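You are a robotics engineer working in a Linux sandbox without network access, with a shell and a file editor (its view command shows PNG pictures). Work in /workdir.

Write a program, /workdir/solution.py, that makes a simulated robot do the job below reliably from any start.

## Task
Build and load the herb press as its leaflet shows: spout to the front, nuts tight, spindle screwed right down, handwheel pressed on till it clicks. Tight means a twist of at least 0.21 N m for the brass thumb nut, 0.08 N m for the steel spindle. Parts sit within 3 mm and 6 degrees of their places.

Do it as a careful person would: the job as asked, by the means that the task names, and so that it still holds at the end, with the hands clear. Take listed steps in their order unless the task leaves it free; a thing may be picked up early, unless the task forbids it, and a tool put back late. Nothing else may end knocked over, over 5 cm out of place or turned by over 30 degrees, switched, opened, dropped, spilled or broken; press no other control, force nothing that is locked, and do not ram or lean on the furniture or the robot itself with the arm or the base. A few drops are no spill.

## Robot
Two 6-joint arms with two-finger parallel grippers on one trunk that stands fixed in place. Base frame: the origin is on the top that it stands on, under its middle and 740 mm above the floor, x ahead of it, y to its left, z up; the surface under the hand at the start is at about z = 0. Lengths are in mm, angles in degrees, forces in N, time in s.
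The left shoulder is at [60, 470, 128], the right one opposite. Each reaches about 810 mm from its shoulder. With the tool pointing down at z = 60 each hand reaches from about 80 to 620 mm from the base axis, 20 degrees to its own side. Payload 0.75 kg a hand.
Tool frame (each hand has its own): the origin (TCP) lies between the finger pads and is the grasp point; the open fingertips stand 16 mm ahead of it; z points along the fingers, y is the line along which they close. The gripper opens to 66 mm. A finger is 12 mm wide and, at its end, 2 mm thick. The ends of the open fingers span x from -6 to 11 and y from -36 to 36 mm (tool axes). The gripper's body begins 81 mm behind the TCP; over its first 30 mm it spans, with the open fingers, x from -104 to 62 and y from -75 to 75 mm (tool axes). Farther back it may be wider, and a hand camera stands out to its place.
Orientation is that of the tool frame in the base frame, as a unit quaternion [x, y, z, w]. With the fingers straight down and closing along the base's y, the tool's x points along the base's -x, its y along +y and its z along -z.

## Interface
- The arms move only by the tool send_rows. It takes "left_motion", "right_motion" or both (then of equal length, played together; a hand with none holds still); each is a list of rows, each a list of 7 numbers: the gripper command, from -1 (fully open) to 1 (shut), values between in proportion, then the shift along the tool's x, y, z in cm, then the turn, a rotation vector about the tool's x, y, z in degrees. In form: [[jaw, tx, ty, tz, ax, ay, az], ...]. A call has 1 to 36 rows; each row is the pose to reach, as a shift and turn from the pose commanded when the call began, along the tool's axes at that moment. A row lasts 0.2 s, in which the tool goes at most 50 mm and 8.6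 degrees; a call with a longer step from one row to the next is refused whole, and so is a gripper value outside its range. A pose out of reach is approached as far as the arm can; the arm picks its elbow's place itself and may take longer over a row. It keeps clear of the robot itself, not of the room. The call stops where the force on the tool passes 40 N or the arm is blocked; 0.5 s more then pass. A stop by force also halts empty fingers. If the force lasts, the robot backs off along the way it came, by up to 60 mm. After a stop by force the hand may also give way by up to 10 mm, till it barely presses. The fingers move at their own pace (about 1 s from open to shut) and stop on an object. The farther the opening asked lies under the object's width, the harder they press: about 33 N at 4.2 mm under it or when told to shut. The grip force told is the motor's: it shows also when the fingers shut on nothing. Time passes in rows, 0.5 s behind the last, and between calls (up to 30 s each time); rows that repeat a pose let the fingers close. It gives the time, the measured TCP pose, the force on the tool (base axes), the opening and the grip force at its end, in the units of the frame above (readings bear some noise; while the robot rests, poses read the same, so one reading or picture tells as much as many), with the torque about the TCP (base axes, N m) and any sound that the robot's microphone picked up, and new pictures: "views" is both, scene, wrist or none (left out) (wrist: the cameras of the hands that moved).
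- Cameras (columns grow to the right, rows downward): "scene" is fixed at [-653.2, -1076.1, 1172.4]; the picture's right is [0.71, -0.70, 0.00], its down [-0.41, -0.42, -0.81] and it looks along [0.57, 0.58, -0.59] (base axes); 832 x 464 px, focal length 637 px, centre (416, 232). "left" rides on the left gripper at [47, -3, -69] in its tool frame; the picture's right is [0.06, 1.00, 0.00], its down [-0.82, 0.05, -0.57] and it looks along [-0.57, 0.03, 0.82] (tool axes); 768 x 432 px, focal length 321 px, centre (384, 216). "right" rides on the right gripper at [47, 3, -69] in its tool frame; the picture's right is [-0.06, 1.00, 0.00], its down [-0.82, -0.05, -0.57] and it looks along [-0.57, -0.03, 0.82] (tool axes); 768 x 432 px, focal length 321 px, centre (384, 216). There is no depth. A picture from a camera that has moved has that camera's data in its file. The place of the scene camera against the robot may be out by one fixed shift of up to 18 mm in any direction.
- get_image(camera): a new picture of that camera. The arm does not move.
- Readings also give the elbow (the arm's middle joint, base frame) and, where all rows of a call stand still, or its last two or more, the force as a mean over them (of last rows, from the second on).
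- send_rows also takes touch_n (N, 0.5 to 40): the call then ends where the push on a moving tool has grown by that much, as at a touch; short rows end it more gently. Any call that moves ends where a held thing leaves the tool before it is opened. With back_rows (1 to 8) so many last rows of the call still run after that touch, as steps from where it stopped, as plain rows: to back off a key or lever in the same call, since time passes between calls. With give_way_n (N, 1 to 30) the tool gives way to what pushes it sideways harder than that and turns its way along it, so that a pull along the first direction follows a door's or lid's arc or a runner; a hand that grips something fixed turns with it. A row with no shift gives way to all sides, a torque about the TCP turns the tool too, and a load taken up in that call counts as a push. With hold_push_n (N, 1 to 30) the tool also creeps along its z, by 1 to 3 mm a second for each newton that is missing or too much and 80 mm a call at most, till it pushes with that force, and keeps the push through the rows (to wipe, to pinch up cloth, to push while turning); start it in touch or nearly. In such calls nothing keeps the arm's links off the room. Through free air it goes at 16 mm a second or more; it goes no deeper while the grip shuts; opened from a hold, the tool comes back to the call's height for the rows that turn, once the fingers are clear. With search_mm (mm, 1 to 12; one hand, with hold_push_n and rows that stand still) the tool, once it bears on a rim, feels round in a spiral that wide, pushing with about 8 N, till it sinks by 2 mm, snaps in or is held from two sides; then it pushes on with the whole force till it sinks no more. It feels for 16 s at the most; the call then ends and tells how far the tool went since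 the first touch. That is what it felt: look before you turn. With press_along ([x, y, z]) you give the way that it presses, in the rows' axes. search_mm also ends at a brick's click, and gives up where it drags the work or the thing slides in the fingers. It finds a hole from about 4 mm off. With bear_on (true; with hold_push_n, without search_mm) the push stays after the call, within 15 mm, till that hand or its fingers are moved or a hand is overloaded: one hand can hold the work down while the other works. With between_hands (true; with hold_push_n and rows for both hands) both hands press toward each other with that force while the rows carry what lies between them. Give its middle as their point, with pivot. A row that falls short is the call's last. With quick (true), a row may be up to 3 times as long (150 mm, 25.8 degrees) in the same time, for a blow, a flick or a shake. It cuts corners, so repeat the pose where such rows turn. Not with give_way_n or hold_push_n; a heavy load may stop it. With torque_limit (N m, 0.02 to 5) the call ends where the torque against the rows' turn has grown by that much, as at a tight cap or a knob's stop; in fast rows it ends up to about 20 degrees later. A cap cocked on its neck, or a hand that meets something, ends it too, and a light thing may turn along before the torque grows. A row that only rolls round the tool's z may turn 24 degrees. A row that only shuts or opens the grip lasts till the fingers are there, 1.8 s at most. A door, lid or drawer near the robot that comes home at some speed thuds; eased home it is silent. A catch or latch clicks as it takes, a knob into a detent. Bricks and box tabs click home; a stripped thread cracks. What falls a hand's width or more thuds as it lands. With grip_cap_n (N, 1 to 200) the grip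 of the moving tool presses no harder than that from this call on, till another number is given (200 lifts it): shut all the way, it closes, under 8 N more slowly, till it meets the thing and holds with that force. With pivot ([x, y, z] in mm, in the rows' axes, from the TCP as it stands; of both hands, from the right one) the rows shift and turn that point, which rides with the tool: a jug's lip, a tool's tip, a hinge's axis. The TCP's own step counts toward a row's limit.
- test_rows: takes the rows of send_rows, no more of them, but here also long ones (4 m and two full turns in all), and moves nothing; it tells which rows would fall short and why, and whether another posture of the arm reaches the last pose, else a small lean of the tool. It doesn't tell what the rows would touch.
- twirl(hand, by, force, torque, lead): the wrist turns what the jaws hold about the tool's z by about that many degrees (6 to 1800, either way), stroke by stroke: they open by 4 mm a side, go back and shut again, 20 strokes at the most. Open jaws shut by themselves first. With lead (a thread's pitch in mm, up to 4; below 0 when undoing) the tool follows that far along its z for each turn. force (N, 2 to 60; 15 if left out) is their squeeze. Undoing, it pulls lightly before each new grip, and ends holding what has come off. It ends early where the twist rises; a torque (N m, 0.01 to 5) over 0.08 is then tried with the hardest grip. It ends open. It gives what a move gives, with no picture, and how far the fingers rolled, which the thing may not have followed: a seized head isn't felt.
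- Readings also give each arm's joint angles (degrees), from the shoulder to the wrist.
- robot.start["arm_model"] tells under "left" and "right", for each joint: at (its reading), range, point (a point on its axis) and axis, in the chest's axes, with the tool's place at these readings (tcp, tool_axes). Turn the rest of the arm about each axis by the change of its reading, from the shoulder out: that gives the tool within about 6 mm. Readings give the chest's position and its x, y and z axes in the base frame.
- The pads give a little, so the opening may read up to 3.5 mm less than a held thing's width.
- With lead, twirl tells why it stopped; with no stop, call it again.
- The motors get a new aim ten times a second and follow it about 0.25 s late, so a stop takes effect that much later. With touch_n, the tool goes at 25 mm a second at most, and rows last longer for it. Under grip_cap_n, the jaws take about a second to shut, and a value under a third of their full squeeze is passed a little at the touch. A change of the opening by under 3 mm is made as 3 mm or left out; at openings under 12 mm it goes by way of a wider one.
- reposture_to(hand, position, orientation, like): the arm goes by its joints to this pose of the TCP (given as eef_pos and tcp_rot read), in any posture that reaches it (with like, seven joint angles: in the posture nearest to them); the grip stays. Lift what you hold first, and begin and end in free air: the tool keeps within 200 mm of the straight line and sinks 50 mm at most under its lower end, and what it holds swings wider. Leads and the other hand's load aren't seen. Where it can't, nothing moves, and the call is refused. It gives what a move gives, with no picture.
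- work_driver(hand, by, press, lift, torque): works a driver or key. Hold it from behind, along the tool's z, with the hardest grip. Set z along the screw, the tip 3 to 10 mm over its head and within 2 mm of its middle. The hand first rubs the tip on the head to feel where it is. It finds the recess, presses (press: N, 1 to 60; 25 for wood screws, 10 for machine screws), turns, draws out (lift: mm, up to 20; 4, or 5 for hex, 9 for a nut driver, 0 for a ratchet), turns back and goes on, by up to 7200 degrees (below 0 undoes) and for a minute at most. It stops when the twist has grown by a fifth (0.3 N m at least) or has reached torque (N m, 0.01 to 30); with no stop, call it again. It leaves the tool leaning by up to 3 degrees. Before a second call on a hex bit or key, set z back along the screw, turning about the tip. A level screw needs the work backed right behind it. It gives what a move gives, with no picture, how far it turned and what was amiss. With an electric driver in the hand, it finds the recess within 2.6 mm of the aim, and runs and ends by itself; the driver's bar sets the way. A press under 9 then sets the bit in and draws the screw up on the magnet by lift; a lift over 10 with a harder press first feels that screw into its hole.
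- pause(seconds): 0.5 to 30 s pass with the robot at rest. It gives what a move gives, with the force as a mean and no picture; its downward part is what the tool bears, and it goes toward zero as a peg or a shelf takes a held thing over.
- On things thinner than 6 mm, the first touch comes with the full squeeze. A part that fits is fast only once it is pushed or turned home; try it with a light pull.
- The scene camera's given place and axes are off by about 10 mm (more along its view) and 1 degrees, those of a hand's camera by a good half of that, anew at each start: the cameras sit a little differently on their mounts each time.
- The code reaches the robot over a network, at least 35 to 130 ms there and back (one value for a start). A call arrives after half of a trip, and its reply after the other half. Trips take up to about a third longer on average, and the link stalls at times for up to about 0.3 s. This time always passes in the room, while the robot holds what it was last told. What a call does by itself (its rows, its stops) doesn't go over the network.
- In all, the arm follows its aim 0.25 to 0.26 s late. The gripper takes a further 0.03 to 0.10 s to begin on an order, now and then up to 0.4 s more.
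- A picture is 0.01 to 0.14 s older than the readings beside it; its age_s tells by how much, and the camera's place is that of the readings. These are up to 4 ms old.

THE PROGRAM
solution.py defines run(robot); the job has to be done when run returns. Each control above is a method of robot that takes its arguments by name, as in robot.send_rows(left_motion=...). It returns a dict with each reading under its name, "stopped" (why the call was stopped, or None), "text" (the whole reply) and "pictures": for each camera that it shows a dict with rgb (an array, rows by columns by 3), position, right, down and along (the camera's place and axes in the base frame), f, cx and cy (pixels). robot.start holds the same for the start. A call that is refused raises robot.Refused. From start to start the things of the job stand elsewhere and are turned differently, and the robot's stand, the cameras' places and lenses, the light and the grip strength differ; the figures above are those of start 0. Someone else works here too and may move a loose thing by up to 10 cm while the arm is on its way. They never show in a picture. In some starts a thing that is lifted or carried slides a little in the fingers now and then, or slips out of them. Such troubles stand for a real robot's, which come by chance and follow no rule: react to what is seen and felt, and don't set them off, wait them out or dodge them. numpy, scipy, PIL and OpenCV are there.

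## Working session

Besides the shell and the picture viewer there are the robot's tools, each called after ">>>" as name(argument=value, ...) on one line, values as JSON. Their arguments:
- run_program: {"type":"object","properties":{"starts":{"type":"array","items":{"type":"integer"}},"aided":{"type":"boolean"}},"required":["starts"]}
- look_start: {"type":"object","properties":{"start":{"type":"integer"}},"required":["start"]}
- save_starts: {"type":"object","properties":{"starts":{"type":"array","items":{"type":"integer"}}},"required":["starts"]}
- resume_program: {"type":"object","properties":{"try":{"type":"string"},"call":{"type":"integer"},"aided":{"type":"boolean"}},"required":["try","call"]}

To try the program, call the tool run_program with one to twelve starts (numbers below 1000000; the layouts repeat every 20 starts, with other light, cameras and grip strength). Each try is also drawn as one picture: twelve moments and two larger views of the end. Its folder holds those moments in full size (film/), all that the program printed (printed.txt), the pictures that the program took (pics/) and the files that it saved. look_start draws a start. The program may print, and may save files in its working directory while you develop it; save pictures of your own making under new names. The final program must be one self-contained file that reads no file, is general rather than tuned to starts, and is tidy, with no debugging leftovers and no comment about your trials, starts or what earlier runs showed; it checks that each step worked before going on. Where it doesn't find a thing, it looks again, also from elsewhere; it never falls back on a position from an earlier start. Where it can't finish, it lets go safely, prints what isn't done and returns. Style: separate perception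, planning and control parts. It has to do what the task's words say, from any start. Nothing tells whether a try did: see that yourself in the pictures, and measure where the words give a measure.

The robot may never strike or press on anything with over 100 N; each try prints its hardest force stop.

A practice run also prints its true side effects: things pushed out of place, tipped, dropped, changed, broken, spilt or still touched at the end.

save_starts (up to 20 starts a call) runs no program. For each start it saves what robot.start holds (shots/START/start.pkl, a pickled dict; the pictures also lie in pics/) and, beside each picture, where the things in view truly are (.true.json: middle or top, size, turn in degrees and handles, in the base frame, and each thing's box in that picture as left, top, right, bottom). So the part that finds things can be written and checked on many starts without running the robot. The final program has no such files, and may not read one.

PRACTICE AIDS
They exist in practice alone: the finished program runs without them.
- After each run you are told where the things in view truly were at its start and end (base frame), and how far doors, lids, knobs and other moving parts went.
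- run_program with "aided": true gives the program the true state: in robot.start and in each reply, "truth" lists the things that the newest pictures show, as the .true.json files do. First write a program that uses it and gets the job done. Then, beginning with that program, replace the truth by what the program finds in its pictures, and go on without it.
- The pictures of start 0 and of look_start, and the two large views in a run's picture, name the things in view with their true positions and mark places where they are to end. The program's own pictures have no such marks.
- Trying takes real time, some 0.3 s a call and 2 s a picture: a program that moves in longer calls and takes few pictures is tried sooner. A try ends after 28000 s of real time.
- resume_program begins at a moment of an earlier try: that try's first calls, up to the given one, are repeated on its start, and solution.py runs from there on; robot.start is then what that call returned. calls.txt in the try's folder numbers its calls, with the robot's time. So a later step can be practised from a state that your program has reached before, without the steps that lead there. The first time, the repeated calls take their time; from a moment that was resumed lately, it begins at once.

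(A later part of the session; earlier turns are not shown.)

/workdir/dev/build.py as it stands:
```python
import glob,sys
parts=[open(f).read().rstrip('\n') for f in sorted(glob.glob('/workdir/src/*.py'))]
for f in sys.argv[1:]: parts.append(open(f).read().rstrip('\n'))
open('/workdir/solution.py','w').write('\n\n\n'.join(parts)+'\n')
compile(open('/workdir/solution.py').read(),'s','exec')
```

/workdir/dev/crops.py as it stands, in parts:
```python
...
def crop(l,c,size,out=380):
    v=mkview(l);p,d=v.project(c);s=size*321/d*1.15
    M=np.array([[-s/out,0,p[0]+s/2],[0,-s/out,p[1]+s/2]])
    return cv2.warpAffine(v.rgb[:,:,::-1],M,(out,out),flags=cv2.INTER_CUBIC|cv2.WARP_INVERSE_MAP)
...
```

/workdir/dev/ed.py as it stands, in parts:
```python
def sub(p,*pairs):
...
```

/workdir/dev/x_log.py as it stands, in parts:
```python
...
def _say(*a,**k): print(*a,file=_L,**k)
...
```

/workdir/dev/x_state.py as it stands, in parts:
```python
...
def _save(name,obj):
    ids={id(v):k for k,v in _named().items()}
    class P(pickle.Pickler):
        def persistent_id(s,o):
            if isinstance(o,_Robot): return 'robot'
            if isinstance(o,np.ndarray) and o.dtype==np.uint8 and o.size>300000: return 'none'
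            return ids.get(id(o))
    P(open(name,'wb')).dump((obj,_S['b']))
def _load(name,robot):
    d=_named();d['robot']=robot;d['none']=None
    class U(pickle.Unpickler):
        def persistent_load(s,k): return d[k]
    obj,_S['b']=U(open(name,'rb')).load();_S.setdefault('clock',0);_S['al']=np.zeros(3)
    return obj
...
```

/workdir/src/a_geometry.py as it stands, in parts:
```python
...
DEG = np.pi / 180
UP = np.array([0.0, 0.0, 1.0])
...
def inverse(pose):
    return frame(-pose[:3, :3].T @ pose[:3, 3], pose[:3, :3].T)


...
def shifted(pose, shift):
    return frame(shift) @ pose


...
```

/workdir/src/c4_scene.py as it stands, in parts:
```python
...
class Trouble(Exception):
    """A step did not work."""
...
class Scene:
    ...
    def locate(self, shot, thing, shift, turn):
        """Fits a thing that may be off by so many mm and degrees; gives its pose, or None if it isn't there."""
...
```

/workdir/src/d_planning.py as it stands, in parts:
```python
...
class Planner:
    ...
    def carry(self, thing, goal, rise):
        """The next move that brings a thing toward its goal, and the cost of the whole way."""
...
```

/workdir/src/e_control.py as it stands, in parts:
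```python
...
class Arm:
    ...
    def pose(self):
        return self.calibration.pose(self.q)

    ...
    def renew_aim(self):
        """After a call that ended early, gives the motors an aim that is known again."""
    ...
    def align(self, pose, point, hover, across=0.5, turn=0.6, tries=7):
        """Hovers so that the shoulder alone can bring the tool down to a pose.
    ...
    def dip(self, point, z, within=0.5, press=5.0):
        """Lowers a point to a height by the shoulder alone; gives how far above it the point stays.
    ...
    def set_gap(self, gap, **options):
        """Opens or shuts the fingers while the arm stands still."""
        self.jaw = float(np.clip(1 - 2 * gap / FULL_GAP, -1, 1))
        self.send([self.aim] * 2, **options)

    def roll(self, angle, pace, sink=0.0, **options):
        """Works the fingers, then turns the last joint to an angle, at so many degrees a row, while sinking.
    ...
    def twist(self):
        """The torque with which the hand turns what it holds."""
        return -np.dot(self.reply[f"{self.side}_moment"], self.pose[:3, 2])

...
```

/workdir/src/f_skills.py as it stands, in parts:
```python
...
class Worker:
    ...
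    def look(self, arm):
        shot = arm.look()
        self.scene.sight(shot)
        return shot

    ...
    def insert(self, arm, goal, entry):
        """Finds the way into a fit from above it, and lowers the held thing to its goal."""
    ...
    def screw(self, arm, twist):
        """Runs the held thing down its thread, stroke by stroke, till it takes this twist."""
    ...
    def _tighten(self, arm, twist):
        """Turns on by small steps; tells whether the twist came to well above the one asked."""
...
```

```bash
cd /workdir && cat src/d_planning.py src/c2_calibration.py; cat dev/x_log.py dev/x_state.py dev/x_t.py dev/tr.sh
```

```text
# ======================================================================================
# Planning: which hand takes a part, how, and along which way
# ======================================================================================

def opening(grasp):
    """How far the fingers open to pass a part."""
    return min(grasp.width + 13, FULL_GAP)


def shortfall(value, wanted):
    return max(1 - value / wanted, 0) ** 2


class Obstacles:
    """Points on all that a hand must keep clear of, except one thing."""

    def __init__(self, scene, without=None):
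        self.known = np.vstack([body.cloud for body in scene.bodies(without) + POLE])
        self.guessed = scene.table.cloud

    @staticmethod
    def _clearance(body, cloud):
        low, high = body.bounds
        near = cloud[(cloud[:, 2] > low[2] - 30) & (cloud[:, 1] > low[1] - 30) & (cloud[:, 1] < high[1] + 30)]
        near = near[(near[:, 0] > low[0] - 30) & (near[:, 0] < high[0] + 30)]
        return min(body.distance(near).min(), 30) if len(near) else 30

    def cost(self, tool, gap):
        """How cramped a hand is at this pose; infinite where it would touch something."""
        fingers, palm = Body(finger_shape(round(gap)), tool), Body(PALM, tool)
        of_fingers = self._clearance(fingers, self.known)
        of_palm = min(self._clearance(palm, self.known), palm.bounds[0][2])
        if of_fingers < -0.3 or of_palm < 4 or fingers.bounds[0][2] < 0.5:
            return np.inf
        return (2 * shortfall(of_fingers, 7) + 3 * shortfall(of_palm, 25)
                + shortfall(self._clearance(fingers, self.guessed), 9)
                + shortfall(self._clearance(palm, self.guessed), 20))

    def clearance(self, tool, gap, hold=None):
        """The least distance from a hand, with what it holds, to anything."""
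        bodies = [Body(finger_shape(round(gap)), tool), Body(PALM, tool)]
        bodies += [Body(hold.thing.kind.shape, tool @ hold.grip)] if hold else []
        return min(min(self._clearance(body, self.known), self._clearance(body, self.guessed) + 6,
                       body.bounds[0][2]) for body in bodies)


@dataclass
class Move:
    """One carry: an arm takes a thing by a grasp to a goal, which is a stopover unless it is final."""
    arm: object
    grasp: Grasp
    goal: np.ndarray
    final: bool = True


class Planner:
    """Chooses grasps, stopovers and routes."""

    STOPOVER_COST, MARGIN = 3.0, 20.0

    def __init__(self, scene, arms):
        self.scene, self.arms = scene, arms

    @staticmethod
    def posture_cost(arm, tool, rise, least_slack):
        """How awkward a pose of the tool, and the pose so much above it, are for an arm."""
        if tool[2, 2] > -0.45:
            return np.inf
        slack = min(arm.calibration.slack(shifted(tool, z * UP)) for z in (0, rise))
        if slack < least_slack:
            return np.inf
        q, off_plumb = arm.calibration.rough_joints(tool), np.pi - tilt_of(tool)
        return (1.5 * shortfall(slack, 14) + 0.25 * (q[5] / np.pi) ** 2 + 0.3 * (q[3] / np.pi) ** 2
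                + 0.5 * (off_plumb / (25 * DEG)) ** 2 + 80 * tool[2, 1] ** 2)

    def best_twin(self, arm, kind, pose, tool_in_part, gap, obstacles, rise, least_slack=-5):
        """Of the poses that are the same to a part as this one, the handiest: (cost, pose)."""
        options = [(self.posture_cost(arm, pose @ twin @ tool_in_part, rise, least_slack), pose @ twin)
                   for twin in kind.twins]
        best = np.inf, None
        for cost, option in sorted(options, key=lambda item: item[0]):
            if cost >= best[0]:
                break
            cost += obstacles.cost(option @ tool_in_part, gap)
            if cost < best[0]:
                best = cost, option
        return best

    def _costs(self, kind, pose, obstacles, rise, choices):
        """The cost of each (arm, grasp) for a part at this pose, where it is possible."""
        costs = {}
        for arm, k in choices:
            grasp = kind.grasps[k]
            costs[arm, k], _ = self.best_twin(arm, kind, pose, grasp.pose, opening(grasp), obstacles, rise, 0)
        return {choice: cost for choice, cost in costs.items() if cost < np.inf}

    def _choices(self, kind, most_lean=np.pi):
        return [(arm, k) for arm in self.arms for k, grasp in enumerate(kind.grasps) if abs(grasp.lean) <= most_lean]

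    def regrasp(self, thing, most_lean):
        """The handiest way to take hold of a thing where it is."""
        costs = self._costs(thing.kind, thing.pose, Obstacles(self.scene, thing), 12, self._choices(thing.kind, most_lean))
        if not costs:
            raise Trouble(f"no hand reaches the {thing.kind.name}")
        arm, k = min(costs, key=lambda choice: costs[choice] + abs(thing.kind.grasps[choice[1]].lean) / (2 * DEG))
        return Move(arm, thing.kind.grasps[k], thing.pose)

    def carry(self, thing, goal, rise):
        """The next move that brings a thing toward its goal, and the cost of the whole way."""
        kind, obstacles = thing.kind, Obstacles(self.scene, thing)
        picks = self._costs(kind, thing.pose, obstacles, 15, self._choices(kind))
        places = self._costs(kind, goal, obstacles, rise, self._choices(kind))
        options = [(picks[arm, k] + cost, Move(arm, kind.grasps[k], goal))
                   for (arm, k), cost in places.items() if (arm, k) in picks]
        direct = min([cost for cost, _ in options], default=np.inf)
        if picks and places and direct > min(picks.values()) + min(places.values()) + self.STOPOVER_COST + 0.5:
            options += self._stopovers(thing, obstacles, picks, places)
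        if not options:
            raise Trouble(f"no way was found to bring the {kind.name} to its place")
        return min(options, key=lambda option: option[0])

    def _stopovers(self, thing, obstacles, picks, places):
        """Ways by a spot on the table where the part is put down and taken anew."""
        kind = thing.kind
        picks, places = ({choice: costs[choice] for choice in sorted(costs, key=costs.get)[:30]}
                         for costs in (picks, places))
        turns = [frame(rotation=rot_z(yaw * DEG)) for yaw in range(0, 360, 45)]
        rests = [] if kind is SPINDLE else turns[:1] if kind.round else turns
        if tilt_of(thing.pose) > 0.5 or kind is SPINDLE:
            rests += [turn @ rest for turn in turns for rest in kind.tipped]
        options = []
        for spot in self._free_spots(kind, obstacles, *(min(costs, key=costs.get)[0] for costs in (picks, places))):
            for pose in (shifted(rest, spot - carry(rest, (0, 0, kind.height / 2)) * [1, 1, 0]) for rest in rests):
                down, up = (self._costs(kind, pose, obstacles, 15, costs) for costs in (picks, places))
                if down and up:
                    arm, k = min(down, key=lambda choice: down[choice] + picks[choice])
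                    cost = down[arm, k] + picks[arm, k] + min(up[choice] + places[choice] for choice in up)
                    options.append((cost + self.STOPOVER_COST, Move(arm, kind.grasps[k], pose, final=False)))
        return options

    def _free_spots(self, kind, obstacles, *arms, count=5):
        """A few spots of bare table, apart from each other, that are near to these arms."""
        spots = level_grid((110, -380), (520, 380), 15, 0).reshape(-1, 3)
        room = np.minimum(cKDTree(obstacles.known[:, :2]).query(spots[:, :2])[0],
                          [self.scene.table.room_at(spot) for spot in spots]) - kind.span
        reach = np.max([np.linalg.norm((spots - arm.linkage.shoulder)[:, :2], axis=1) for arm in arms], axis=0)
        cost = np.maximum(reach - 500, 0) / 40 + np.maximum(55 - room, 0) / 25 + np.abs(spots[:, 0] - 250) / 500
        chosen = []
        for spot in spots[room > 10][np.argsort(cost[room > 10])]:
            if len(chosen) < count and all(np.linalg.norm(spot - other) > 40 for other in chosen):
                chosen.append(spot)
        return chosen

    def viewpoint(self, arm, point, distance, slant, heading=None):
        """A handy pose from which a hand's camera sees a point from this far, this much off the vertical."""
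        obstacles, options = Obstacles(self.scene), []
        ahead = np.arctan2(*(point - arm.linkage.shoulder)[1::-1])
        for turn, pitch in itertools.product(range(-120, 121, 30) if heading is None else [heading], range(-30, 41, 10)):
            facing = rot_z(ahead + turn * DEG)
            eye = point + distance * facing @ [-np.sin(slant), 0, np.cos(slant)]
            axes = facing @ rot_y(-pitch * DEG) @ FINGERS_DOWN
            tool = arm.calibration.reachable(frame(eye - axes @ arm.camera.mount[:3, 3], axes))
            aside = carry(inverse(tool @ arm.camera.mount), point)
            aside = np.linalg.norm(aside[:2]) / max(aside[2], 1)
            cost = self.posture_cost(arm, tool, 0, -5) + 6 * aside ** 2 + 0.3 * np.linalg.norm(
                twist_between(arm.pose, tool)[3:])
            if cost < np.inf and aside < 0.45 and obstacles.clearance(tool, arm.gap) > 12:
                options.append((cost, tool))
        return min(options, key=lambda option: option[0])[1] if options else None

    def route(self, arm, tool, hold=None):
        """Postures that take an arm, clear of everything, to a pose of its tool."""
        obstacles = Obstacles(self.scene, hold.thing if hold else None)
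        start, goal = arm.q, arm.calibration.posture(tool)
        best = -np.inf, None
        for inward, level in itertools.product((0, 90, -70), (0, 110, 150, 190, 230, 280)):
            way = self._climb(arm, start, level, inward) + self._climb(arm, goal, level, inward)[::-1]
            margin, least = self._margin(arm, way, obstacles, hold)
            if margin >= 0:
                return way[1:]
            if least > 0 and margin > best[0]:
                best = margin, way[1:]
        if best[1] is None:
            raise Trouble(f"the {arm.side} arm finds no free way")
        return best[1]

    def _climb(self, arm, q, level, inward):
        """Postures from q straight up to a level, and there in toward the shoulder."""
        pose = arm.calibration.pose(q)
        poses = [shifted(pose, rise * UP) for rise in stations(0, max(level - pose[2, 3], 0), 45)]
        if inward:
            poses.append(shifted(poses[-1], inward * unit((arm.linkage.shoulder - pose[:3, 3]) * [1, 1, 0])))
        return [q] + [arm.calibration.posture(pose) for pose in poses[1:]]

    def _margin(self, arm, way, obstacles, hold):
        """By how much a way is clearer than it need be, and its least clearance; near its ends less is asked."""
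        postures = [way[0]]
        for a, b in zip(way, way[1:]):
            postures += list(np.linspace(a, b, int(np.abs((b - a) * [5, 5, 5, 2, 2, 1]).max() / 0.17) + 2)[1:])
        poses = np.array([arm.calibration.pose(q) for q in postures])
        gone = np.r_[0, np.cumsum(np.linalg.norm(np.diff(poses[:, :3, 3], axis=0), axis=1))]
        clear = np.array([obstacles.clearance(pose, arm.gap, hold) for pose in poses])
        wanted = np.minimum(np.minimum(clear[0] + 0.25 * gone, clear[-1] + 0.25 * (gone[-1] - gone)) - 4, self.MARGIN)
        return (clear - wanted).min(), clear.min() - min(clear[0], clear[-1], 2) + 2
# ======================================================================================
# Perception: where a hand truly is
# ======================================================================================

class Calibration:
    """Learns from sightings of the press where a tool truly is at given joint readings.

    Its parameters are the joints' offsets, the sag of four joints under the hand's weight,
    a shift of the whole arm and a displacement of the tool. What they leave unexplained is
    kept as a local correction that fades with the change of posture and with age.
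    """

    PRIOR = np.r_[np.array([1.2, 1.0, 1.0, 2.8, 2.0, 2.8]) * DEG, np.full(4, 0.5 * DEG),
                  12, 12, 1.0, 0.35, 0.35, 0.6, 0.15 * DEG, 0.15 * DEG]
    LOCAL_JOINTS = np.array([0.04, 0.06, 0.06, 0.1, 0.1, 0.1]) * DEG
    LOCAL_REACH, MEMORY = 0.3, 36

    def __init__(self, linkage):
        self.linkage = linkage
        self.values = np.zeros(len(self.PRIOR))
        self.sightings = []
        self._weights, self._inverse, self._slopes, self._local = np.zeros(0), np.zeros((0, 0)), [], []

    def _levers(self, q):
        pose, points, axes = self.linkage.chain(q)
        torques = np.cross(UP, pose[:3, 3] - 100 * pose[:3, 2] - points[1:5])
        return (torques * axes[1:5]).sum(axis=1) / 300

    def _offsets(self, q):
        return self.values[:6] + np.r_[0, self.values[6:10] * self._levers(q), 0]

    def _tool(self):
        return frame(self.values[13:16], rot_exp([*self.values[16:18], 0]))

    def _modelled(self, q):
        return shifted(self.linkage.forward(q + self._offsets(q)) @ self._tool(), self.values[10:13])

    def _slope(self, q):
        """The tool's twist for a change of each parameter."""
        joints, axes = self.linkage.jacobian(q), self.linkage.forward(q)[:3, :3]
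        tool = np.block([[axes, np.zeros((3, 2))], [np.zeros((3, 3)), axes[:, :2]]])
        return np.hstack([joints, joints[:, 1:5] * self._levers(q), np.eye(6)[:, :3], tool])

    def _local_root(self, q):
        return np.hstack([self.linkage.jacobian(q) * self.LOCAL_JOINTS, 0.25 * np.eye(6)[:, :3]])

    def _local_link(self, q, age):
        """The covariance of the local correction at q with that at each sighting."""
        postures = np.array([sighting[0] for sighting in self.sightings])
        ages = np.arange(len(postures))[::-1]
        near = np.exp(-0.5 * ((postures - q) ** 2).sum(axis=1) / self.LOCAL_REACH ** 2 - np.abs(ages - age) / 12)
        return (self._local_root(q) @ np.vstack(self._local).T) * np.repeat(near, 6)

    def _correction(self, q):
        return self._local_link(q, 0) @ self._weights if self.sightings else np.zeros(6)

    def pose(self, q):
        return displaced(self._modelled(q), self._correction(q))

    def rough_joints(self, pose):
        """The joint readings for a true pose, to within a few millimetres."""
        return self.linkage.solve(shifted(pose, -self.values[10:13])) - self.values[:6]

    def slack(self, pose):
        """What an arm has to spare at a pose: the least of degrees in a joint and of mm in reach."""
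        q, linkage = self.rough_joints(pose), self.linkage
        reach = np.linalg.norm(linkage.wrist(pose) - self.values[10:13] - linkage.shoulder)
        joints = np.minimum(q - linkage.LOW, linkage.HIGH - q) / DEG * [3, 1, 1, 1, 1, 1] - 5
        return min(joints.min(), linkage.REACH - reach)

    def reachable(self, pose, point=(0, 0, 0)):
        """The pose, leant if need be about a point that rides with the tool."""
        pose = shifted(pose, -self.values[10:13])
        return shifted(self.linkage.leant(pose, carry(pose, point)), self.values[10:13])

    def posture(self, pose):
        """The joint readings that bring the tool nearest to a pose."""
        return np.clip(self.joints(self.reachable(pose)), self.linkage.LOW, self.linkage.HIGH)

    def joints(self, pose):
        """The joint readings at which the tool truly has this pose."""
        q = self.rough_joints(pose)
        for _ in range(2):
            plain = shifted(displaced(pose, -self._correction(q)), -self.values[10:13]) @ inverse(self._tool())
            q = self.linkage.solve(plain) - self._offsets(q)
        return q

    def doubt(self, q):
        """The covariance of the tool's pose at these readings."""
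        slope, root = self._slope(q) * self.PRIOR, self._local_root(q)
        cov = slope @ slope.T + root @ root.T
        if self.sightings:
            link = slope @ self._slopes.T + self._local_link(q, 0)
            cov = cov - link @ self._inverse @ link.T
        return cov + spread(0.3, 0.08)

    def add(self, q, pose, information):
        """Takes in a sighting: the tool's true pose at readings q, and how well it was seen."""
        noise = np.linalg.inv(0.1 * information + np.linalg.inv(spread(100, 30))) + spread(0.12, 0.05)
        self.sightings.append((q, pose, noise))
        if len(self.sightings) > self.MEMORY:
            del self.sightings[self.MEMORY // 3]
        self._solve()

    def _solve(self):
        postures, poses, noises = zip(*self.sightings)
        self._slopes = np.vstack([self._slope(q) * self.PRIOR for q in postures])
        self._local = [self._local_root(q) for q in postures]
        local = np.vstack([self._local_link(q, len(postures) - 1 - i) for i, q in enumerate(postures)])
        self._inverse = np.linalg.inv(self._slopes @ self._slopes.T + local + linalg.block_diag(*noises))
        for _ in range(3):
            misses = np.concatenate([twist_between(self._modelled(q), pose) for q, pose in zip(postures, poses)])
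            self._weights = self._inverse @ (misses + self._slopes @ (self.values / self.PRIOR))
            self.values = self.PRIOR * (self._slopes.T @ self._weights)

    def move_world(self, shift):
        """Follows a shift of the frame in which the sightings were given."""
        self.sightings = [(q, shifted(pose, shift), noise) for q, pose, noise in self.sightings]
        if self.sightings:
            self._solve()


class Camera:
    """A hand's camera: how it sits on the hand, where that hand is, and how it shows the table's wood."""

    def __init__(self, side, linkage):
        self.side, self.mount = side, camera_mount(side)
        self.calibration = Calibration(linkage)
        self.wood = np.zeros(3)

    def learn_mount(self, shots):
        """Finds the camera's place on the hand from where it sees the fingers."""
        nominal, twists = camera_mount(self.side), []
        for shot in shots:
            view = View(shot.picture, nominal)
            fit = fit_bodies(view, [Body(finger_shape(round(shot.gap, 1)))], view.eye, spread(4, 0.4), width=9)
            twists.append((fit.score, twist_between(nominal, inverse(fit.motion) @ nominal)))
        best = max(score for score, _ in twists)
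        self.mount = displaced(nominal, np.median([twist for score, twist in twists if score >= 0.9 * best], axis=0))


class Shot(View):
    """A picture from a hand's camera, placed by the joint readings that go with it."""

    def __init__(self, picture, camera, q, gap):
        super().__init__(picture, None)
        self.picture, self.camera, self.q, self.gap = picture, camera, q, gap
        self.update()

    def update(self):
        """Places the shot anew by what the calibration has learnt."""
        self.tool = self.camera.calibration.pose(self.q)
        self.pose = self.tool @ self.camera.mount
        self.blockers = [Body(finger_shape(round(self.gap)), self.tool)]

    def doubt(self, point):
        """The covariance, about a point, of the scene's pose as this shot places it."""
        lever = np.eye(6)
        lever[:3, 3:] = np.cross(point - self.tool[:3, 3], np.eye(3))
        return lever @ self.camera.calibration.doubt(self.q) @ lever.T

    def tones(self, points):
        """Redness, blueness and brightness at these points, as logarithms against the table's wood."""
        red, green, blue = np.moveaxis(np.log(self.colours(self.project(points)[0]) + 6), -1, 0)
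        return np.stack([red - green, blue - green, green], axis=-1) - self.camera.wood
import pickle,time,traceback
_run=run
_L=open('trace.txt','w',buffering=1);_N=[0];_S={}
def _say(*a,**k): print(*a,file=_L,**k)
def _f(a,n=1): return '['+' '.join(f'{x:.{n}f}' for x in np.ravel(a))+']'
def _ps(P): return _f(P[:3,3]-_S.get('b',0))+_f(np.r_[P[0,2],P[1,2],yaw_of(P)]/DEG)
class _Robot:
    def __init__(s,r): s._r=r;s.start=r.start;s.Refused=r.Refused
    def __getattr__(s,n):
        f=getattr(s._r,n)
        def g(**k):
            _N[0]+=1;r=f(**k);_S['clock']=r.get('clock') or _S.get('clock')
            if 'truth' in r and n=='get_image':_S['truth']=r['truth']
            t=r['text']
            if n in('twirl',) or r.get('stopped') or 'short by' in t or any(w in t.lower() for w in('click','thud','crack','sound','heard')):
                _say(f'   #{_N[0]} {n}',{a:b for a,b in k.items() if 'motion' not in a},'STOP' if r.get('stopped') else '',' | '.join(l for l in t.split('\n') if not l.startswith(('left_','right_','chest','clock')) and 'joints allow' not in l)[:700])
            return r
        return g
def _wrap(cls,name,after,before=None):
    f=getattr(cls,name)
    def g(*a,**k):
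        if before: before(*a,**k)
        r=f(*a,**k)
        if after: after(r,*a,**k)
        return r
    setattr(cls,name,g)
def _wrapf(name,after,before=None):
    f=globals()[name]
    def g(*a,**k):
        if before: before(*a,**k)
        r=f(*a,**k)
        if after: after(r,*a,**k)
        return r
    globals()[name]=g
_P=[];_fits=[]
def _tr(th):
    T=[t for t in _S.get('truth',[]) if t['name'].split()[-1]==th.kind.name.split()[-1]]
    if not T: return ''
    c=th.middle-(th.pose[:3,0]*10.5 if th.kind is PAN else 0);t=min(T,key=lambda t:np.linalg.norm(c-t['centre']))
    b=_S['b'];B=np.array([350,round(b[1]/50)*50,0])
    return f" err{_f(c-b-(t['centre']-B))} true{_f(t['centre']-B,0)} tilt {t['tilt']}"+('' if th.kind.round else f" yaw {t['yaw']}")
def _looked(r,arm):
    r.id=len(_P);_P.append(dict(n=_N[0],side=arm.side,q=r.q,gap=r.gap,f=r.focal,jpg=cv2.imencode('.jpg',r.rgb[:,:,::-1],[1,97,cv2.IMWRITE_JPEG_SAMPLING_FACTOR,cv2.IMWRITE_JPEG_SAMPLING_FACTOR_444])[1],shot=r,truth=_S.get('truth')))
    if len(_P)>30:
        _keep(_P[-4])
def _keep(p):
    s=p.pop('shot',None)
    if s is not None: p.update(tool=s.tool,mount=s.camera.mount,wood=s.camera.wood)
def _scene(r,*a):
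    _S['b']=r.base[:3,3].copy();_S['scene']=r;_say('base',_f(r.base[:3,3]),_f(yaw_of(r.base)/DEG))
    pickle.dump((r.base,[(t.kind.name,t.pose) for t in r.things],r.table.__dict__),open('scene.pkl','wb'))
    for t in r.things:_say('  ',t.kind.name,_ps(t.pose))
def _note(shot):
    if 'scene' in _S and hasattr(shot,'id'):_P[shot.id]['things']=[(t.kind.name,t.pose.copy()) for t in _S['scene'].things]
def _sc():
    s=' '.join(f'{f.score:.2f}/{f.count}' for f in _fits[-3:]);_fits.clear();return s
_wrap(Arm,'look',_looked);_wrapf('first_scene',_scene);_wrapf('fit_bodies',lambda r,*a,**k:_fits.append(r))
_wrap(Scene,'sight',lambda r,s,shot:(_note(shot),_say(f'  #{_N[0]} pic{shot.id}',_sc(),_f(twist_between(_S['t0'],shot.tool)[:3]) if r else '',end='')),lambda s,shot:(_S.update(t0=shot.tool),_fits.clear()))
_wrap(Scene,'locate',lambda r,s,shot,th,*a,**k:_say('     locate',th.kind.name,_sc(),None if r is None else _ps(r)+_tr(Thing(th.kind,r))))
_wrap(Hold,'measure',lambda r,h,shot:(_note(shot),_say('     hold',r,_sc(),_f(twist_between(inverse(h.grasp.pose),h.grip)*[1,1,1,57,57,57]),_ps(h.thing.pose),_tr(h.thing))))
_wrap(Hold,'seems_to_have_slid',lambda r,h,shot:(_note(shot),_say('     slid?',r,_sc(),_tr(Thing(h.thing.kind,shot.tool@h.grip)))))
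_wrap(Worker,'pick',lambda r,w,th,m:_say(f'  #{_N[0]} gripped gap {m.arm.gap}',_f(twist_between(inverse(r.grasp.pose),r.grip)*[1,1,1,57,57,57])),lambda w,th,m:_say(f'#{_N[0]} t={_S.get("clock")} PICK',th.kind.name,m.arm.side,round(m.grasp.lean/DEG),m.final,_ps(th.pose)))
def _al(r,arm,pose,point,*a,**k):
    now=arm.calibration.pose(arm._nodded(arm.q,point,carry(pose,point)[2]));_S['al']=carry(pose,point)
    _say(f'  #{_N[0]} align',r,'off',_f(np.r_[carry(now,point)-carry(pose,point),twist_between(pose,now)[3:]/DEG]),f'h{arm.height(point)-carry(pose,point)[2]:.1f}',_f(arm.q/DEG,0) if k.get('tries',8)==3 or a[1:2]==(2.0,) else '')
_wrap(Arm,'align',_al)
_wrap(Arm,'dip',lambda r,arm,point,z,*a,**k:_say(f'  #{_N[0]} dip to {z:.1f} short {r:.1f} xy',_f((carry(arm.pose,point)-_S['al'])[:2]),'F',arm.reply[arm.side+'_force']))
_A=[]
_wrap(Arm,'send',lambda r,arm,aims,**k:_A.append((_N[0],arm.side,_S['pre'],np.array(aims),arm.q.copy(),r)),lambda arm,aims,**k:_S.update(pre=(arm.aim.copy(),arm.q.copy())))
_wrap(Arm,'push',lambda r,arm,*a,**k:_say(f'     #{_N[0]} push z={arm.pose[2,3]:.1f} F',arm.reply[arm.side+'_force']))
_wrap(Arm,'roll',lambda r,arm,a,pace,*b,**k:_say(f' {arm.q[5]/DEG:.0f}:{arm.twist:.2f}',end='') if pace<5 else pace<20 and _say(f'  #{_N[0]} stroke',r,f'{arm.q[5]/DEG:.0f} {arm.twist:.2f} gap {arm.gap}',_f(arm.pose[:3,3]-_S['b']),'F',arm.reply[arm.side+'_force']))
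_wrapf('find_things',lambda r,sh,k,*a:'scene' in _S and _say('  find',len(sh),[(round(s,2),_ps(t.pose),_tr(t)) for s,t in r]))
_wrapf('fit_part',None,lambda w,st:_say(f'==== #{_N[0]} t={_S.get("clock")}',st.kind.name))
def run(robot):
    t0=time.time()
    try: _run(_Robot(robot))
    except Exception: _say(traceback.format_exc());print(traceback.format_exc().split(chr(10))[-2])
    for p in _P:_keep(p)
    pickle.dump(_A,open('aims.pkl','wb'))
    pickle.dump((_P,_S['scene'].base if 'scene' in _S else None),open('log.pkl','wb'));_say('end',_N[0],_S['clock'],round(time.time()-t0),round(time.process_time()))
import io,types
_G=globals()
def _named():
    d={('g',k):v for k,v in _G.items() if isinstance(v,(type,Kind,Shape)) and getattr(v,'__module__',None)==Kind.__module__}
    for k,v in list(_G.items()):
        if isinstance(v,Kind):
            d['s',k]=v.shape
            for i,g in enumerate(v.grasps): d['gr',k,i]=g
    for i,s in enumerate(LEAFLET): d['st',i]=s
    return d
def _save(name,obj):
    ids={id(v):k for k,v in _named().items()}
    class P(pickle.Pickler):
        def persistent_id(s,o):
            if isinstance(o,_Robot): return 'robot'
            if isinstance(o,np.ndarray) and o.dtype==np.uint8 and o.size>300000: return 'none'
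            return ids.get(id(o))
    P(open(name,'wb')).dump((obj,_S['b']))
def _load(name,robot):
    d=_named();d['robot']=robot;d['none']=None
    class U(pickle.Unpickler):
        def persistent_load(s,k): return d[k]
    obj,_S['b']=U(open(name,'rb')).load();_S.setdefault('clock',0);_S['al']=np.zeros(3)
    return obj
_wrapf('fit_part',None,lambda w,st:_save(f'state{_N[0]}.pkl',w))
_wrap(Worker,'screw',None,lambda w,arm,*a:(_save(f'state{_N[0]}.pkl',w),_say(f'#{_N[0]} SCREW')))
def _run(R):
    w=_load('/workdir/runs/026_start1/state263.pkl',R);_S['scene']=w.scene
    try:
        for step in LEAFLET[len(w.scene.fitted):-1]: fit_part(w,step)
        _save('state_end.pkl',w)
    except Trouble as t: print(t)
#!/bin/bash
# tr.sh RUN FROMPATTERN : short trace
awk -v pat="$2" '$0~pat{p=1} p' /workdir/runs/$1/trace.txt | grep -vE "align True" | sed -E "s/ +/ /g; s/pic[0-9]+ [0-9.]+\/[0-9]+( \[[^]]*\])?//; s/; the commanded pose is now the measured one//; s/\[0.0 0.0 /[0 0 /" | cut -c1-${3:-170}
```

View /workdir/runs/027_start1/pics/771_left.png

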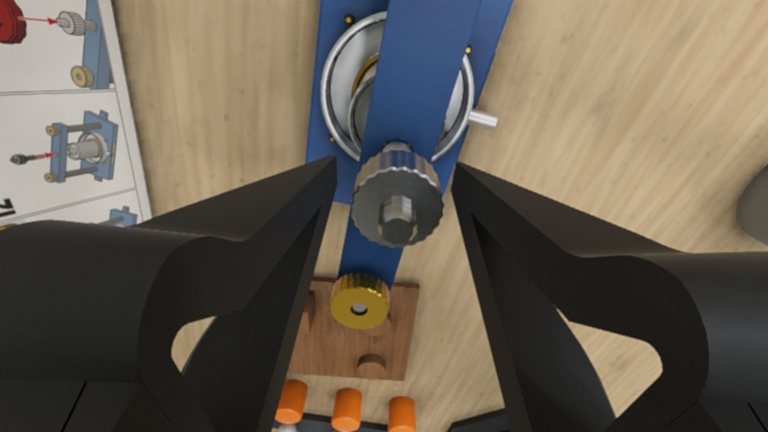

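```bash
cd /workdir && cat runs/027_start1/trace.txt | cut -c1-260 | tail -40; ls runs/027_start1; sed -n '760,790p' runs/027_start1/calls.txt | cut -c1-300
```

```text
==== #0 t=0 spindle
#0 t=0 PICK spindle left 8 True [49.0 220.9 10.0][0.0 0.0 0.0]
  #4 pic0 0.52/221 [0.0 -0.4 0.3]     locate spindle 0.39/216 [48.8 221.7 11.1][-0.1 0.0 -0.0] err[-1.3 -0.3 1.6] true[50 222 47] tilt 0
  #7 align True off [-0.3 -0.3 0.0 -0.2 -0.0 0.1] h6.4 [-36 8 103 -2 57 7]
  #8 pic1 0.51/210 [-0.1 0.1 -0.1]     locate spindle 0.40/217 [48.6 221.9 11.1][-0.2 0.1 -0.0] err[-1.5 -0.0 1.6] true[50 222 47] tilt 0
  #8 align True off [-0.2 -0.5 0.0 -0.1 0.0 0.1] h6.3 [-36 8 103 -2 57 7]
  #13 align True off [0.2 -0.6 0.0 0.1 -0.1 0.1] h6.7 
  #16 dip to 67.9 short -0.6 xy [0.0 -0.6] F [-0.1, 0.5, 0.3]
  #17 gripped gap 24.6 [0.3 0.0 -0.6 0.0 -0.0 0.0]
  #19 pic2 0.53/249 [0.1 -0.0 0.1]     hold True 0.51/203 0.53/201 [-0.1 0.6 0.1 -0.5 0.7 0.7] [48.9 221.7 58.7][-0.4 -0.6 -45.6]  err[-0.4 0.3 0.1] true[49 221 96] tilt 1
  #21 pic3 0.69/113 [-0.1 0.1 -0.2]     hold True 0.52/202 0.53/201 [-0.1 0.7 0.5 -0.6 0.9 0.8] [-1.4 -3.1 183.0][-0.9 1.9 -60.3]  err[-0.0 0.1 -0.6] true[-2 -2 221] tilt 3
  #22 align True off [-1.1 0.0 0.0 -0.3 0.1 -0.3] h7.1 [-59 33 46 -1 88 -1]
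  #23 pic4 0.67/79 [0.1 -0.0 -0.0]     slid? False 0.54/201 0.54/200  err[0.1 -0.0 -0.4] true[-2 1 174] tilt 2
  #25 align True off [-0.4 -0.1 0.0 -0.1 0.1 -0.1] h4.8 
  #26 dip to 124.0 short -2.7 xy [-0.1 0.5] F [-1.6, 3.8, -2.3]
  #27 dip to 108.0 short 0.4 xy [-0.2 0.1] F [2.9, -6.8, -1.1]
#29 t=1086.9 PICK spindle left 4 True [-0.7 0.4 108.4][0.0 0.0 -60.0]
  #32 pic5 0.68/111 [0.0 0.0 -0.1]     locate spindle 0.44/183 [-1.1 0.3 109.7][-0.1 0.1 -60.0] err[-0.2 -0.6 1.2] true[-1 1 146] tilt 0
  #33 align True off [0.2 1.2 -0.0 -0.2 -0.2 -0.0] h-4.0 [-59 42 33 -0 99 -1]
  #34 pic6 0.68/110 [-0.1 -0.0 -0.1]     locate spindle 0.45/183 [-1.2 0.6 109.7][-0.2 0.1 -60.0] err[-0.3 -0.4 1.2] true[-1 1 146] tilt 0
  #35 align True off [0.5 -1.1 0.0 -0.3 -0.1 -0.1] h8.3 [-59 41 32 -0 99 -1]
  #40 align True off [-0.3 0.3 0.0 0.0 -0.0 -0.2] h4.6 
  #41 dip to 166.4 short -1.6 xy [0.2 0.0] F [-0.2, 1.5, 0.3]
  #42 gripped gap 24.6 [-0.1 0.0 -1.6 0.0 -0.1 0.0]
#42 SCREW
  #43 stroke True 160 0.04 gap 24.8 [-0.9 0.4 175.6] F [1.1, -1.6, 5.7]
  #46 pic7 0.62/116 [-0.2 -0.0 -0.1]     locate spindle 0.19/178 None
  #49 align True off [-0.1 -0.1 0.0 -0.1 0.1 -0.1] h1.3 [-59 43 33 -0 97 -160]
  #50 dip to 166.7 short -3.8 xy [0.3 -0.4] F [1.7, -2.6, 1.0]
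   #52 send_rows {'torque_limit': 0.1} STOP stops so far: 1, the hardest at 50 N | stopped in row 5 (left hand): the torque grew by the amount asked; the commanded pose is now the measured one
  #52 stroke False -132 -0.01 gap 22.9 [-3.3 -7.2 173.4] F [2.8, -4.0, 6.9]
 -130:0.10 -126:0.10 -122:0.05 -119:0.03 -116:0.08 -112:0.08 -109:0.07 -105:0.08 -102:0.14 -98:0.10 -95:0.13 -91:0.10 -88:0.17 -85:0.14 -81:0.18 -78:0.21  #72 pic8 0.70/143 [-0.3 0.7 -0.7]     locate spindle 0.44/182 [0.4 0.4 104.8][-0.4 -0.2 -60.0] err[1.2 -0
end 72 1142.8 105 3
aims.pkl
calls.txt
film
film.png
log.pkl
pics
printed.txt
solution.py
state0.pkl
state42.pkl
state_end.pkl
trace.txt
```

```bash
cd /workdir && cat dev/aims.py; python3 dev/aims.py 027_start1 95 112; python3 -c "
from PIL import Image
im=Image.open('runs/027_start1/pics/771_left.png').crop((330,120,470,270)).resize((840,900),Image.LANCZOS);im.save('/tmp/z.png')"
```

```text
import pickle,sys,numpy as np
A=pickle.load(open(f'/workdir/runs/{sys.argv[1]}/aims.pkl','rb'));D=np.pi/180
f=lambda a:' '.join(f'{x:5.2f}' for x in a/D)
for a,b in zip(sys.argv[2::2],sys.argv[3::2]):
  print('call  n | aim change | joint change | aim-q at end')
  for n,side,(aim0,q0),aims,q,r in A:
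    if int(a)<=n<=int(b): print(n,side[0],len(aims),'|',f(aims[-1]-aim0),'|',f(q-q0),'|',f(aims[-1]-q),'' if r else 'X')
call  n | aim change | joint change | aim-q at end
```

```bash
cd /workdir && python3 dev/aims.py 027_start1 36 56; wc -l runs/027_start1/calls.txt; tail -35 runs/027_start1/calls.txt | cut -c1-330 | head -16; ls runs/027_start1/pics | tail
```

```text
call  n | aim change | joint change | aim-q at end
36 l 5 | -0.01 -2.03  9.17  0.22 -6.25 -0.06 |  0.00 -2.19  9.48  0.02 -6.61 -0.08 |  0.23 -1.21 -1.67  0.27  0.44 -0.02 
37 l 1 |  0.00  1.86  0.00  0.00  0.00  0.00 | -0.01  0.13  0.10  0.09  0.22  0.00 |  0.24  0.52 -1.77  0.18  0.22 -0.02 
38 l 7 |  0.00 -1.08 -0.44 -0.08  0.10  0.11 | -0.10  0.13 -1.38  0.01  0.63 -0.20 |  0.35 -0.68 -0.84  0.09 -0.31  0.29 
39 l 7 |  0.04  0.13  0.02 -0.00 -0.00  0.09 |  0.05 -0.06  0.77 -0.10 -0.68  0.27 |  0.33 -0.50 -1.59  0.18  0.37  0.10 
40 l 7 |  0.01 -0.06 -0.09  0.05  0.10 -0.06 | -0.00 -0.01 -0.36  0.09  0.55  0.03 |  0.34 -0.55 -1.32  0.14 -0.08  0.02 
41 l 3 |  0.00  1.25  0.00  0.00  0.00  0.00 | -0.00  0.67 -0.03  0.10 -0.08 -0.01 |  0.34  0.04 -1.30  0.04  0.00  0.03 
42 l 2 |  0.00  0.00  0.00  0.00  0.00  0.00 |  0.05  0.01  0.00 -0.12 -0.01 -0.02 |  0.29  0.03 -1.30  0.16  0.01  0.04 
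44 l 2 |  0.00  0.00  0.00  0.00  0.00  0.00 | -0.02  0.04 -0.02  0.11  0.01  0.21 |  0.25  0.04 -1.43  0.13  0.37  0.14 
47 l 3 |  0.24  4.36 -7.94  0.00  3.68  0.45 |  0.03  3.62 -7.41 -0.20  3.73 -0.04 |  0.48  0.41 -1.97  0.25  0.25  0.43 
48 l 7 |  0.00 -0.98  0.34  0.08 -0.03 -0.08 |  0.01  0.07  0.72  0.23 -0.53  0.13 |  0.48 -0.65 -2.35  0.10  0.75  0.21 
49 l 7 |  0.07  0.07 -0.06 -0.02  0.06  0.06 |  0.16 -0.15 -1.00 -0.19  0.73  0.18 |  0.38 -0.43 -1.41  0.28  0.09  0.09 
50 l 2 |  0.00  0.84  0.00  0.00  0.00  0.00 | -0.00  0.16  0.69  0.07 -0.58  0.00 |  0.38  0.25 -2.09  0.20  0.67  0.09 
51 l 2 |  0.00  0.00  0.00  0.00  0.00  0.00 | -0.56  0.01 -0.18  0.07  0.54  0.01 |  0.95  0.24 -1.91  0.13  0.13  0.08 
741 runs/027_start1/calls.txt
707 1096.4 s send_rows
708 1098.4 s send_rows
709 1100.4 s send_rows
710 1101.6 s send_rows
711 1102.8 s send_rows
712 1108.3 s send_rows
713 1109.5 s send_rows
714 1113.3 s send_rows
715 1113.4 s get_image
716 1114.8 s send_rows
717 1116.8 s send_rows
718 1118.7 s send_rows
719 1119.7 s send_rows
720 1121.1 s send_rows
721 1123.1 s send_rows
722 1124.1 s send_rows
747_left.json
747_left.png
757_left.json
757_left.png
759_left.json
759_left.png
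771_left.json
771_left.png
798_left.json
798_left.png
```

View /tmp/z.png

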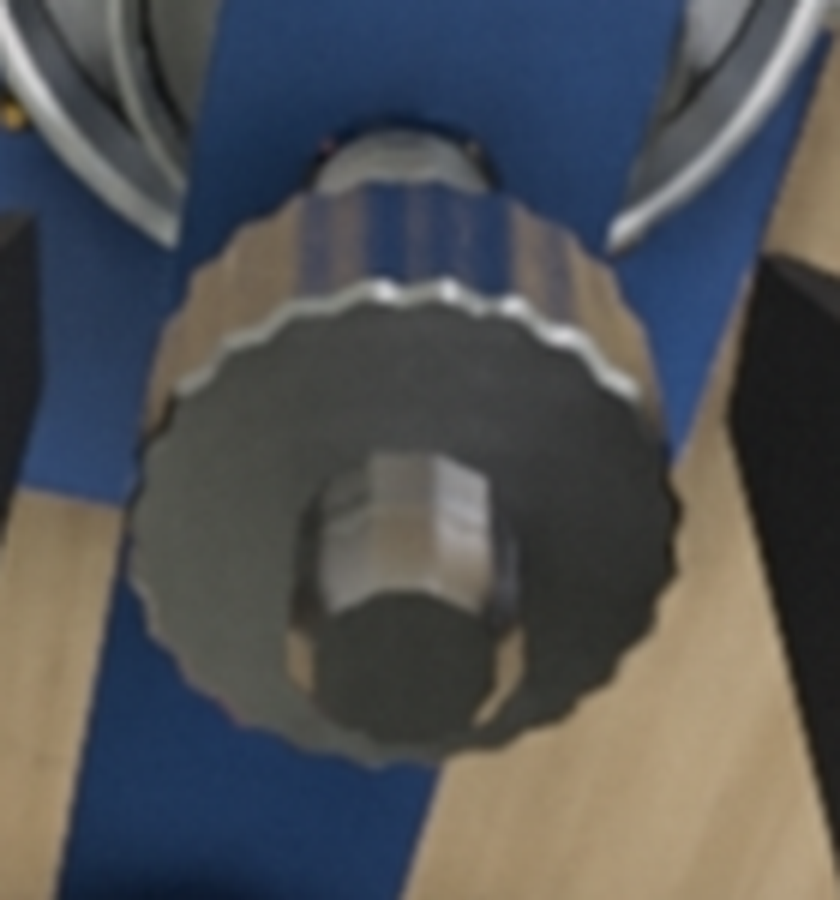

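```bash
cd /workdir && cat dev/ed.py && python3 - <<'E'
import sys; sys.path.insert(0,'dev')
from ed import sub
sub('f_',
("    def screw(self, arm, twist):","    def _tighten("),
'''    def screw(self, arm, twist):
        """Runs the held thing down its thread, stroke by stroke, till it takes this twist."""
        hold = self.hold
        for _ in range(45):
            free = arm.roll(self.STROKE, 10, self.SINK, torque_limit=0.1)
            if not free and self._tighten(arm, twist):
                return
            self._regrip(arm)
        raise Trouble(f"the {hold.thing.kind.name} does not get tight")

    def _regrip(self, arm):
        """Turns the open fingers back round the thing, and shuts them on it where it now is."""
        hold = self.hold
        thing = hold.thing
        thing.pose = shifted(thing.pose, -self.SINK * UP)
        arm.set_gap(hold.grasp.width + 11)
        arm.renew_aim()
        arm.roll(-self.STROKE, 22)
        seen = self.scene.locate(self.look(arm), thing, (0.4, 0.4, 1.5), (0.1, 0.1, 0.1))
        if seen is not None:
            thing.pose[2, 3] = seen[2, 3]
        pinch = carry(inverse(hold.grasp.pose), hold.grasp.pinch)
        miss = carry(thing.pose, hold.grasp.pinch) - carry(arm.pose, pinch)
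        if np.linalg.norm(miss[:2]) > 2.2 or miss[2] > 3:
            arm.align(shifted(arm.pose, miss), pinch, 1.5, across=1.0, turn=1.5, tries=3)
        arm.dip(pinch, carry(thing.pose, hold.grasp.pinch)[2], within=1.2, press=2)
        arm.set_gap(0)

''')
E
cat > dev/x_t.py <<'E'
def _run(R):
    w=_load('/workdir/runs/027_start1/state42.pkl',R);_S['scene']=w.scene
    arm=w.busy;hold=w.hold
    for i in range(34):
        free=arm.roll(w.STROKE,10,w.SINK,torque_limit=0.15)
        if not free:
            _save('state_stop.pkl',w);break
        w._regrip(arm)
E
python3 dev/build.py dev/x_log.py dev/x_state.py dev/x_t.py; grep -n "_tighten" src/f_skills.py
```

```text
def sub(p,*pairs):
    import glob
    p=glob.glob('/workdir/src/'+p+'*')[0] if '/' not in p else p
    s=open(p).read()
    for a,b in zip(pairs[::2],pairs[1::2]):
        if isinstance(a,tuple):
            i=s.index(a[0]);j=s.index(a[1],i+1) if a[1] else len(s);s=s[:i]+b+s[j:]
        else:
            assert a in s,(p,a)
            s=s.replace(a,b)
    open(p,'w').write(s)
227:            if not free and self._tighten(arm, twist):
250:    def _tighten(self, arm, twist):
```

>>> resume_program(try="027_start1", call=711, aided=true)

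```text
start 1: the program ran to its end; ended at 1218 s after 47 calls; force stops 0; side effects: press spindle is still touched; picture: runs/028_start1/film.png
truly, at the start (base frame, mm): drip pan middle [245.0, -232.0, 10.0], turned -160.0 degrees; brass sieve middle [306.0, 306.0, 27.0], turned -81.0 degrees; perforated cylinder middle [106.0, 23.0, 30.0], turned -101.0 degrees; herb bag middle [397.0, -267.0, 10.0], turned 109.0 degrees; white divider middle [318.0, 227.0, 25.0], turned -81.0 degrees; herb bag middle [368.0, -176.0, 10.0], turned -155.0 degrees; steel ram middle [468.0, -10.0, 15.0], turned 61.0 degrees; black pillar middle [441.0, 326.0, 59.0], turned -81.0 degrees; black pillar middle [450.0, 270.0, 59.0], turned -81.0 degrees; blue crossbeam middle [182.0, -58.0, 9.0], turned -10.0 degrees; brass thumb nut middle [370.0, 331.0, 18.0], turned 69.0 degrees; brass thumb nut middle [384.0, 274.0, 18.0], turned -81.0 degrees; steel spindle middle [400.0, 222.0, 47.0], turned -81.0 degrees; red handwheel middle [183.0, 135.0, 9.0], turned -26.0 degrees; green sprayer middle [280.0, -455.0, 46.0], turned -59.0 degrees; wooden parts board middle [374.0, 270.0, 20.0], turned -81.0 degrees
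truly, at the end (base frame, mm): drip pan middle [339.0, 0.0, 24.0], turned -91.0 degrees; brass sieve middle [349.0, 0.0, 23.0], turned 174.0 degrees; perforated cylinder middle [349.0, 0.0, 53.0], turned 95.0 degrees; steel ram middle [349.0, 1.0, 83.0], turned 62.0 degrees; black pillar middle [350.0, -72.0, 63.0], turned -96.0 degrees; blue crossbeam middle [349.0, 1.0, 121.0], turned -90.0 degrees; brass thumb nut middle [350.0, 72.0, 137.0], turned -165.0 degrees; brass thumb nut middle [350.0, -72.0, 137.0], turned 11.0 degrees; steel spindle middle [349.0, 1.0, 137.0], turned -94.0 degrees; red handwheel middle [183.0, 135.0, 9.0], turned -26.0 degrees; green sprayer middle [280.0, -455.0, 46.0], turned -59.0 degrees; green sprayer middle [230.0, -455.0, 46.0], turned 34.0 degrees; green sprayer middle [280.0, -505.0, 46.0], turned -28.0 degrees; green sprayer middle [230.0, -505.0, 46.0], turned 65.0 degrees; green sprayer middle [280.0, -555.0, 46.0], turned 3.0 degrees; green sprayer middle [230.0, -555.0, 46.0], turned 96.0 degrees
```

```bash
cd /workdir && dev/tr.sh 028_start1 . 200
```

```text
 #1 stroke True 159 0.02 gap 24.8 [-0.9 0.2 175.8] F [0.3, 0.1, 3.7]
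 #4  locate spindle 0.54/181 [-0.7 -0.6 108.5][-0.0 -0.0 -60.0] err[0.3 -1.6 0.0] true[-1 1 146] tilt 0
 #6 dip to 167.2 short -1.8 xy [-0.1 -0.7] F [1.5, -2.4, 0.9]
 #8 stroke True 160 0.03 gap 25.0 [-1.7 0.9 174.9] F [-2.6, 4.1, -2.4]
 #11  locate spindle 0.51/181 [-0.7 -0.6 107.0][-0.0 -0.1 -60.0] err[0.3 -1.7 0.5] true[-1 1 144] tilt 0
 #12 dip to 165.7 short -2.7 xy [-0.2 0.1] F [-2.0, 1.7, -0.8]
 #14 stroke True 159 0.02 gap 24.8 [-1.3 0.5 170.7] F [-1.7, 3.1, -0.5]
 #17  locate spindle 0.53/181 [-0.5 -0.5 105.3][-0.0 -0.0 -60.0] err[0.5 -1.5 -0.2] true[-1 1 143] tilt 0
 #17 dip to 164.0 short -2.7 xy [0.3 -0.1] F [-3.2, 4.3, -1.8]
 #19 stroke True 159 0.01 gap 24.6 [-0.5 0.1 166.6] F [-1.2, 0.6, -0.2]
 #22  locate spindle 0.53/182 [-0.6 -0.4 104.0][-0.0 -0.0 -60.0] err[0.4 -1.4 0.5] true[-1 1 141] tilt 0
 #24 dip to 162.7 short 1.2 xy [-0.0 -0.5] F [2.4, -4.3, 1.4]
 #26 stroke True 160 0.01 gap 24.8 [-1.2 0.6 173.8] F [1.3, -1.4, 0.1]
 #29  locate spindle 0.52/182 [-0.6 -0.6 102.5][-0.0 -0.0 -60.0] err[0.4 -1.6 -0.0] true[-1 1 140] tilt 0
 #30 dip to 161.2 short -1.6 xy [0.2 0.5] F [-1.2, 2.5, -0.9]
 #32 stroke True 159 -0.01 gap 24.8 [-1.3 0.9 168.2] F [-2.6, 3.0, 0.0]
 #35  locate spindle 0.54/182 [-0.6 -0.5 101.0][-0.1 -0.0 -60.0] err[0.4 -1.5 0.5] true[-1 1 138] tilt 0
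 #37 dip to 159.7 short -4.1 xy [0.6 -0.3] F [1.8, -3.7, 0.4]
 #39 stroke True 159 -0.03 gap 25.0 [-0.8 0.4 165.8] F [0.9, -1.8, -0.5]
 #42  locate spindle 0.55/182 [-0.6 -0.5 99.2][0.0 -0.0 -60.0] err[0.4 -1.5 -0.3] true[-1 1 137] tilt 0
 #45 dip to 157.9 short 0.4 xy [0.3 -0.4] F [-0.3, 1.0, 0.2]
 #47 send_rows {'torque_limit': 0.15} STOP stops so far: 1, the hardest at 50 N | stopped in row 10 (left hand): the torque grew by the amount asked
 #47 stroke False -82 -0.20 gap 25.1 [-1.3 0.2 167.0] F [1.4, -1.7, 2.4]
end 47 1217.5 129 2
```

```bash
cd /workdir && cat > dev/x_t.py <<'E'
def _run(R):
    w=_load('/workdir/runs/028_start1/state_stop.pkl',R);_S['scene']=w.scene
    arm=w.busy;hold=w.hold
    arm.set_gap(0)
    _say(arm.q[5]/DEG,arm.twist)
    for i in range(24):
        arm.roll(arm.q[5]+3.5*DEG,4)
    _say()
    w._regrip(arm)
    for i in range(14):
        arm.roll(arm.q[5]+3.5*DEG,4)
    _say()
    w._regrip(arm)
    _say(_S['truth'])
E
python3 dev/build.py dev/x_log.py dev/x_state.py dev/x_t.py; tail -2 runs/028_start1/calls.txt
```

```text
757 1214.8 s send_rows
758 1217.5 s send_rows
```

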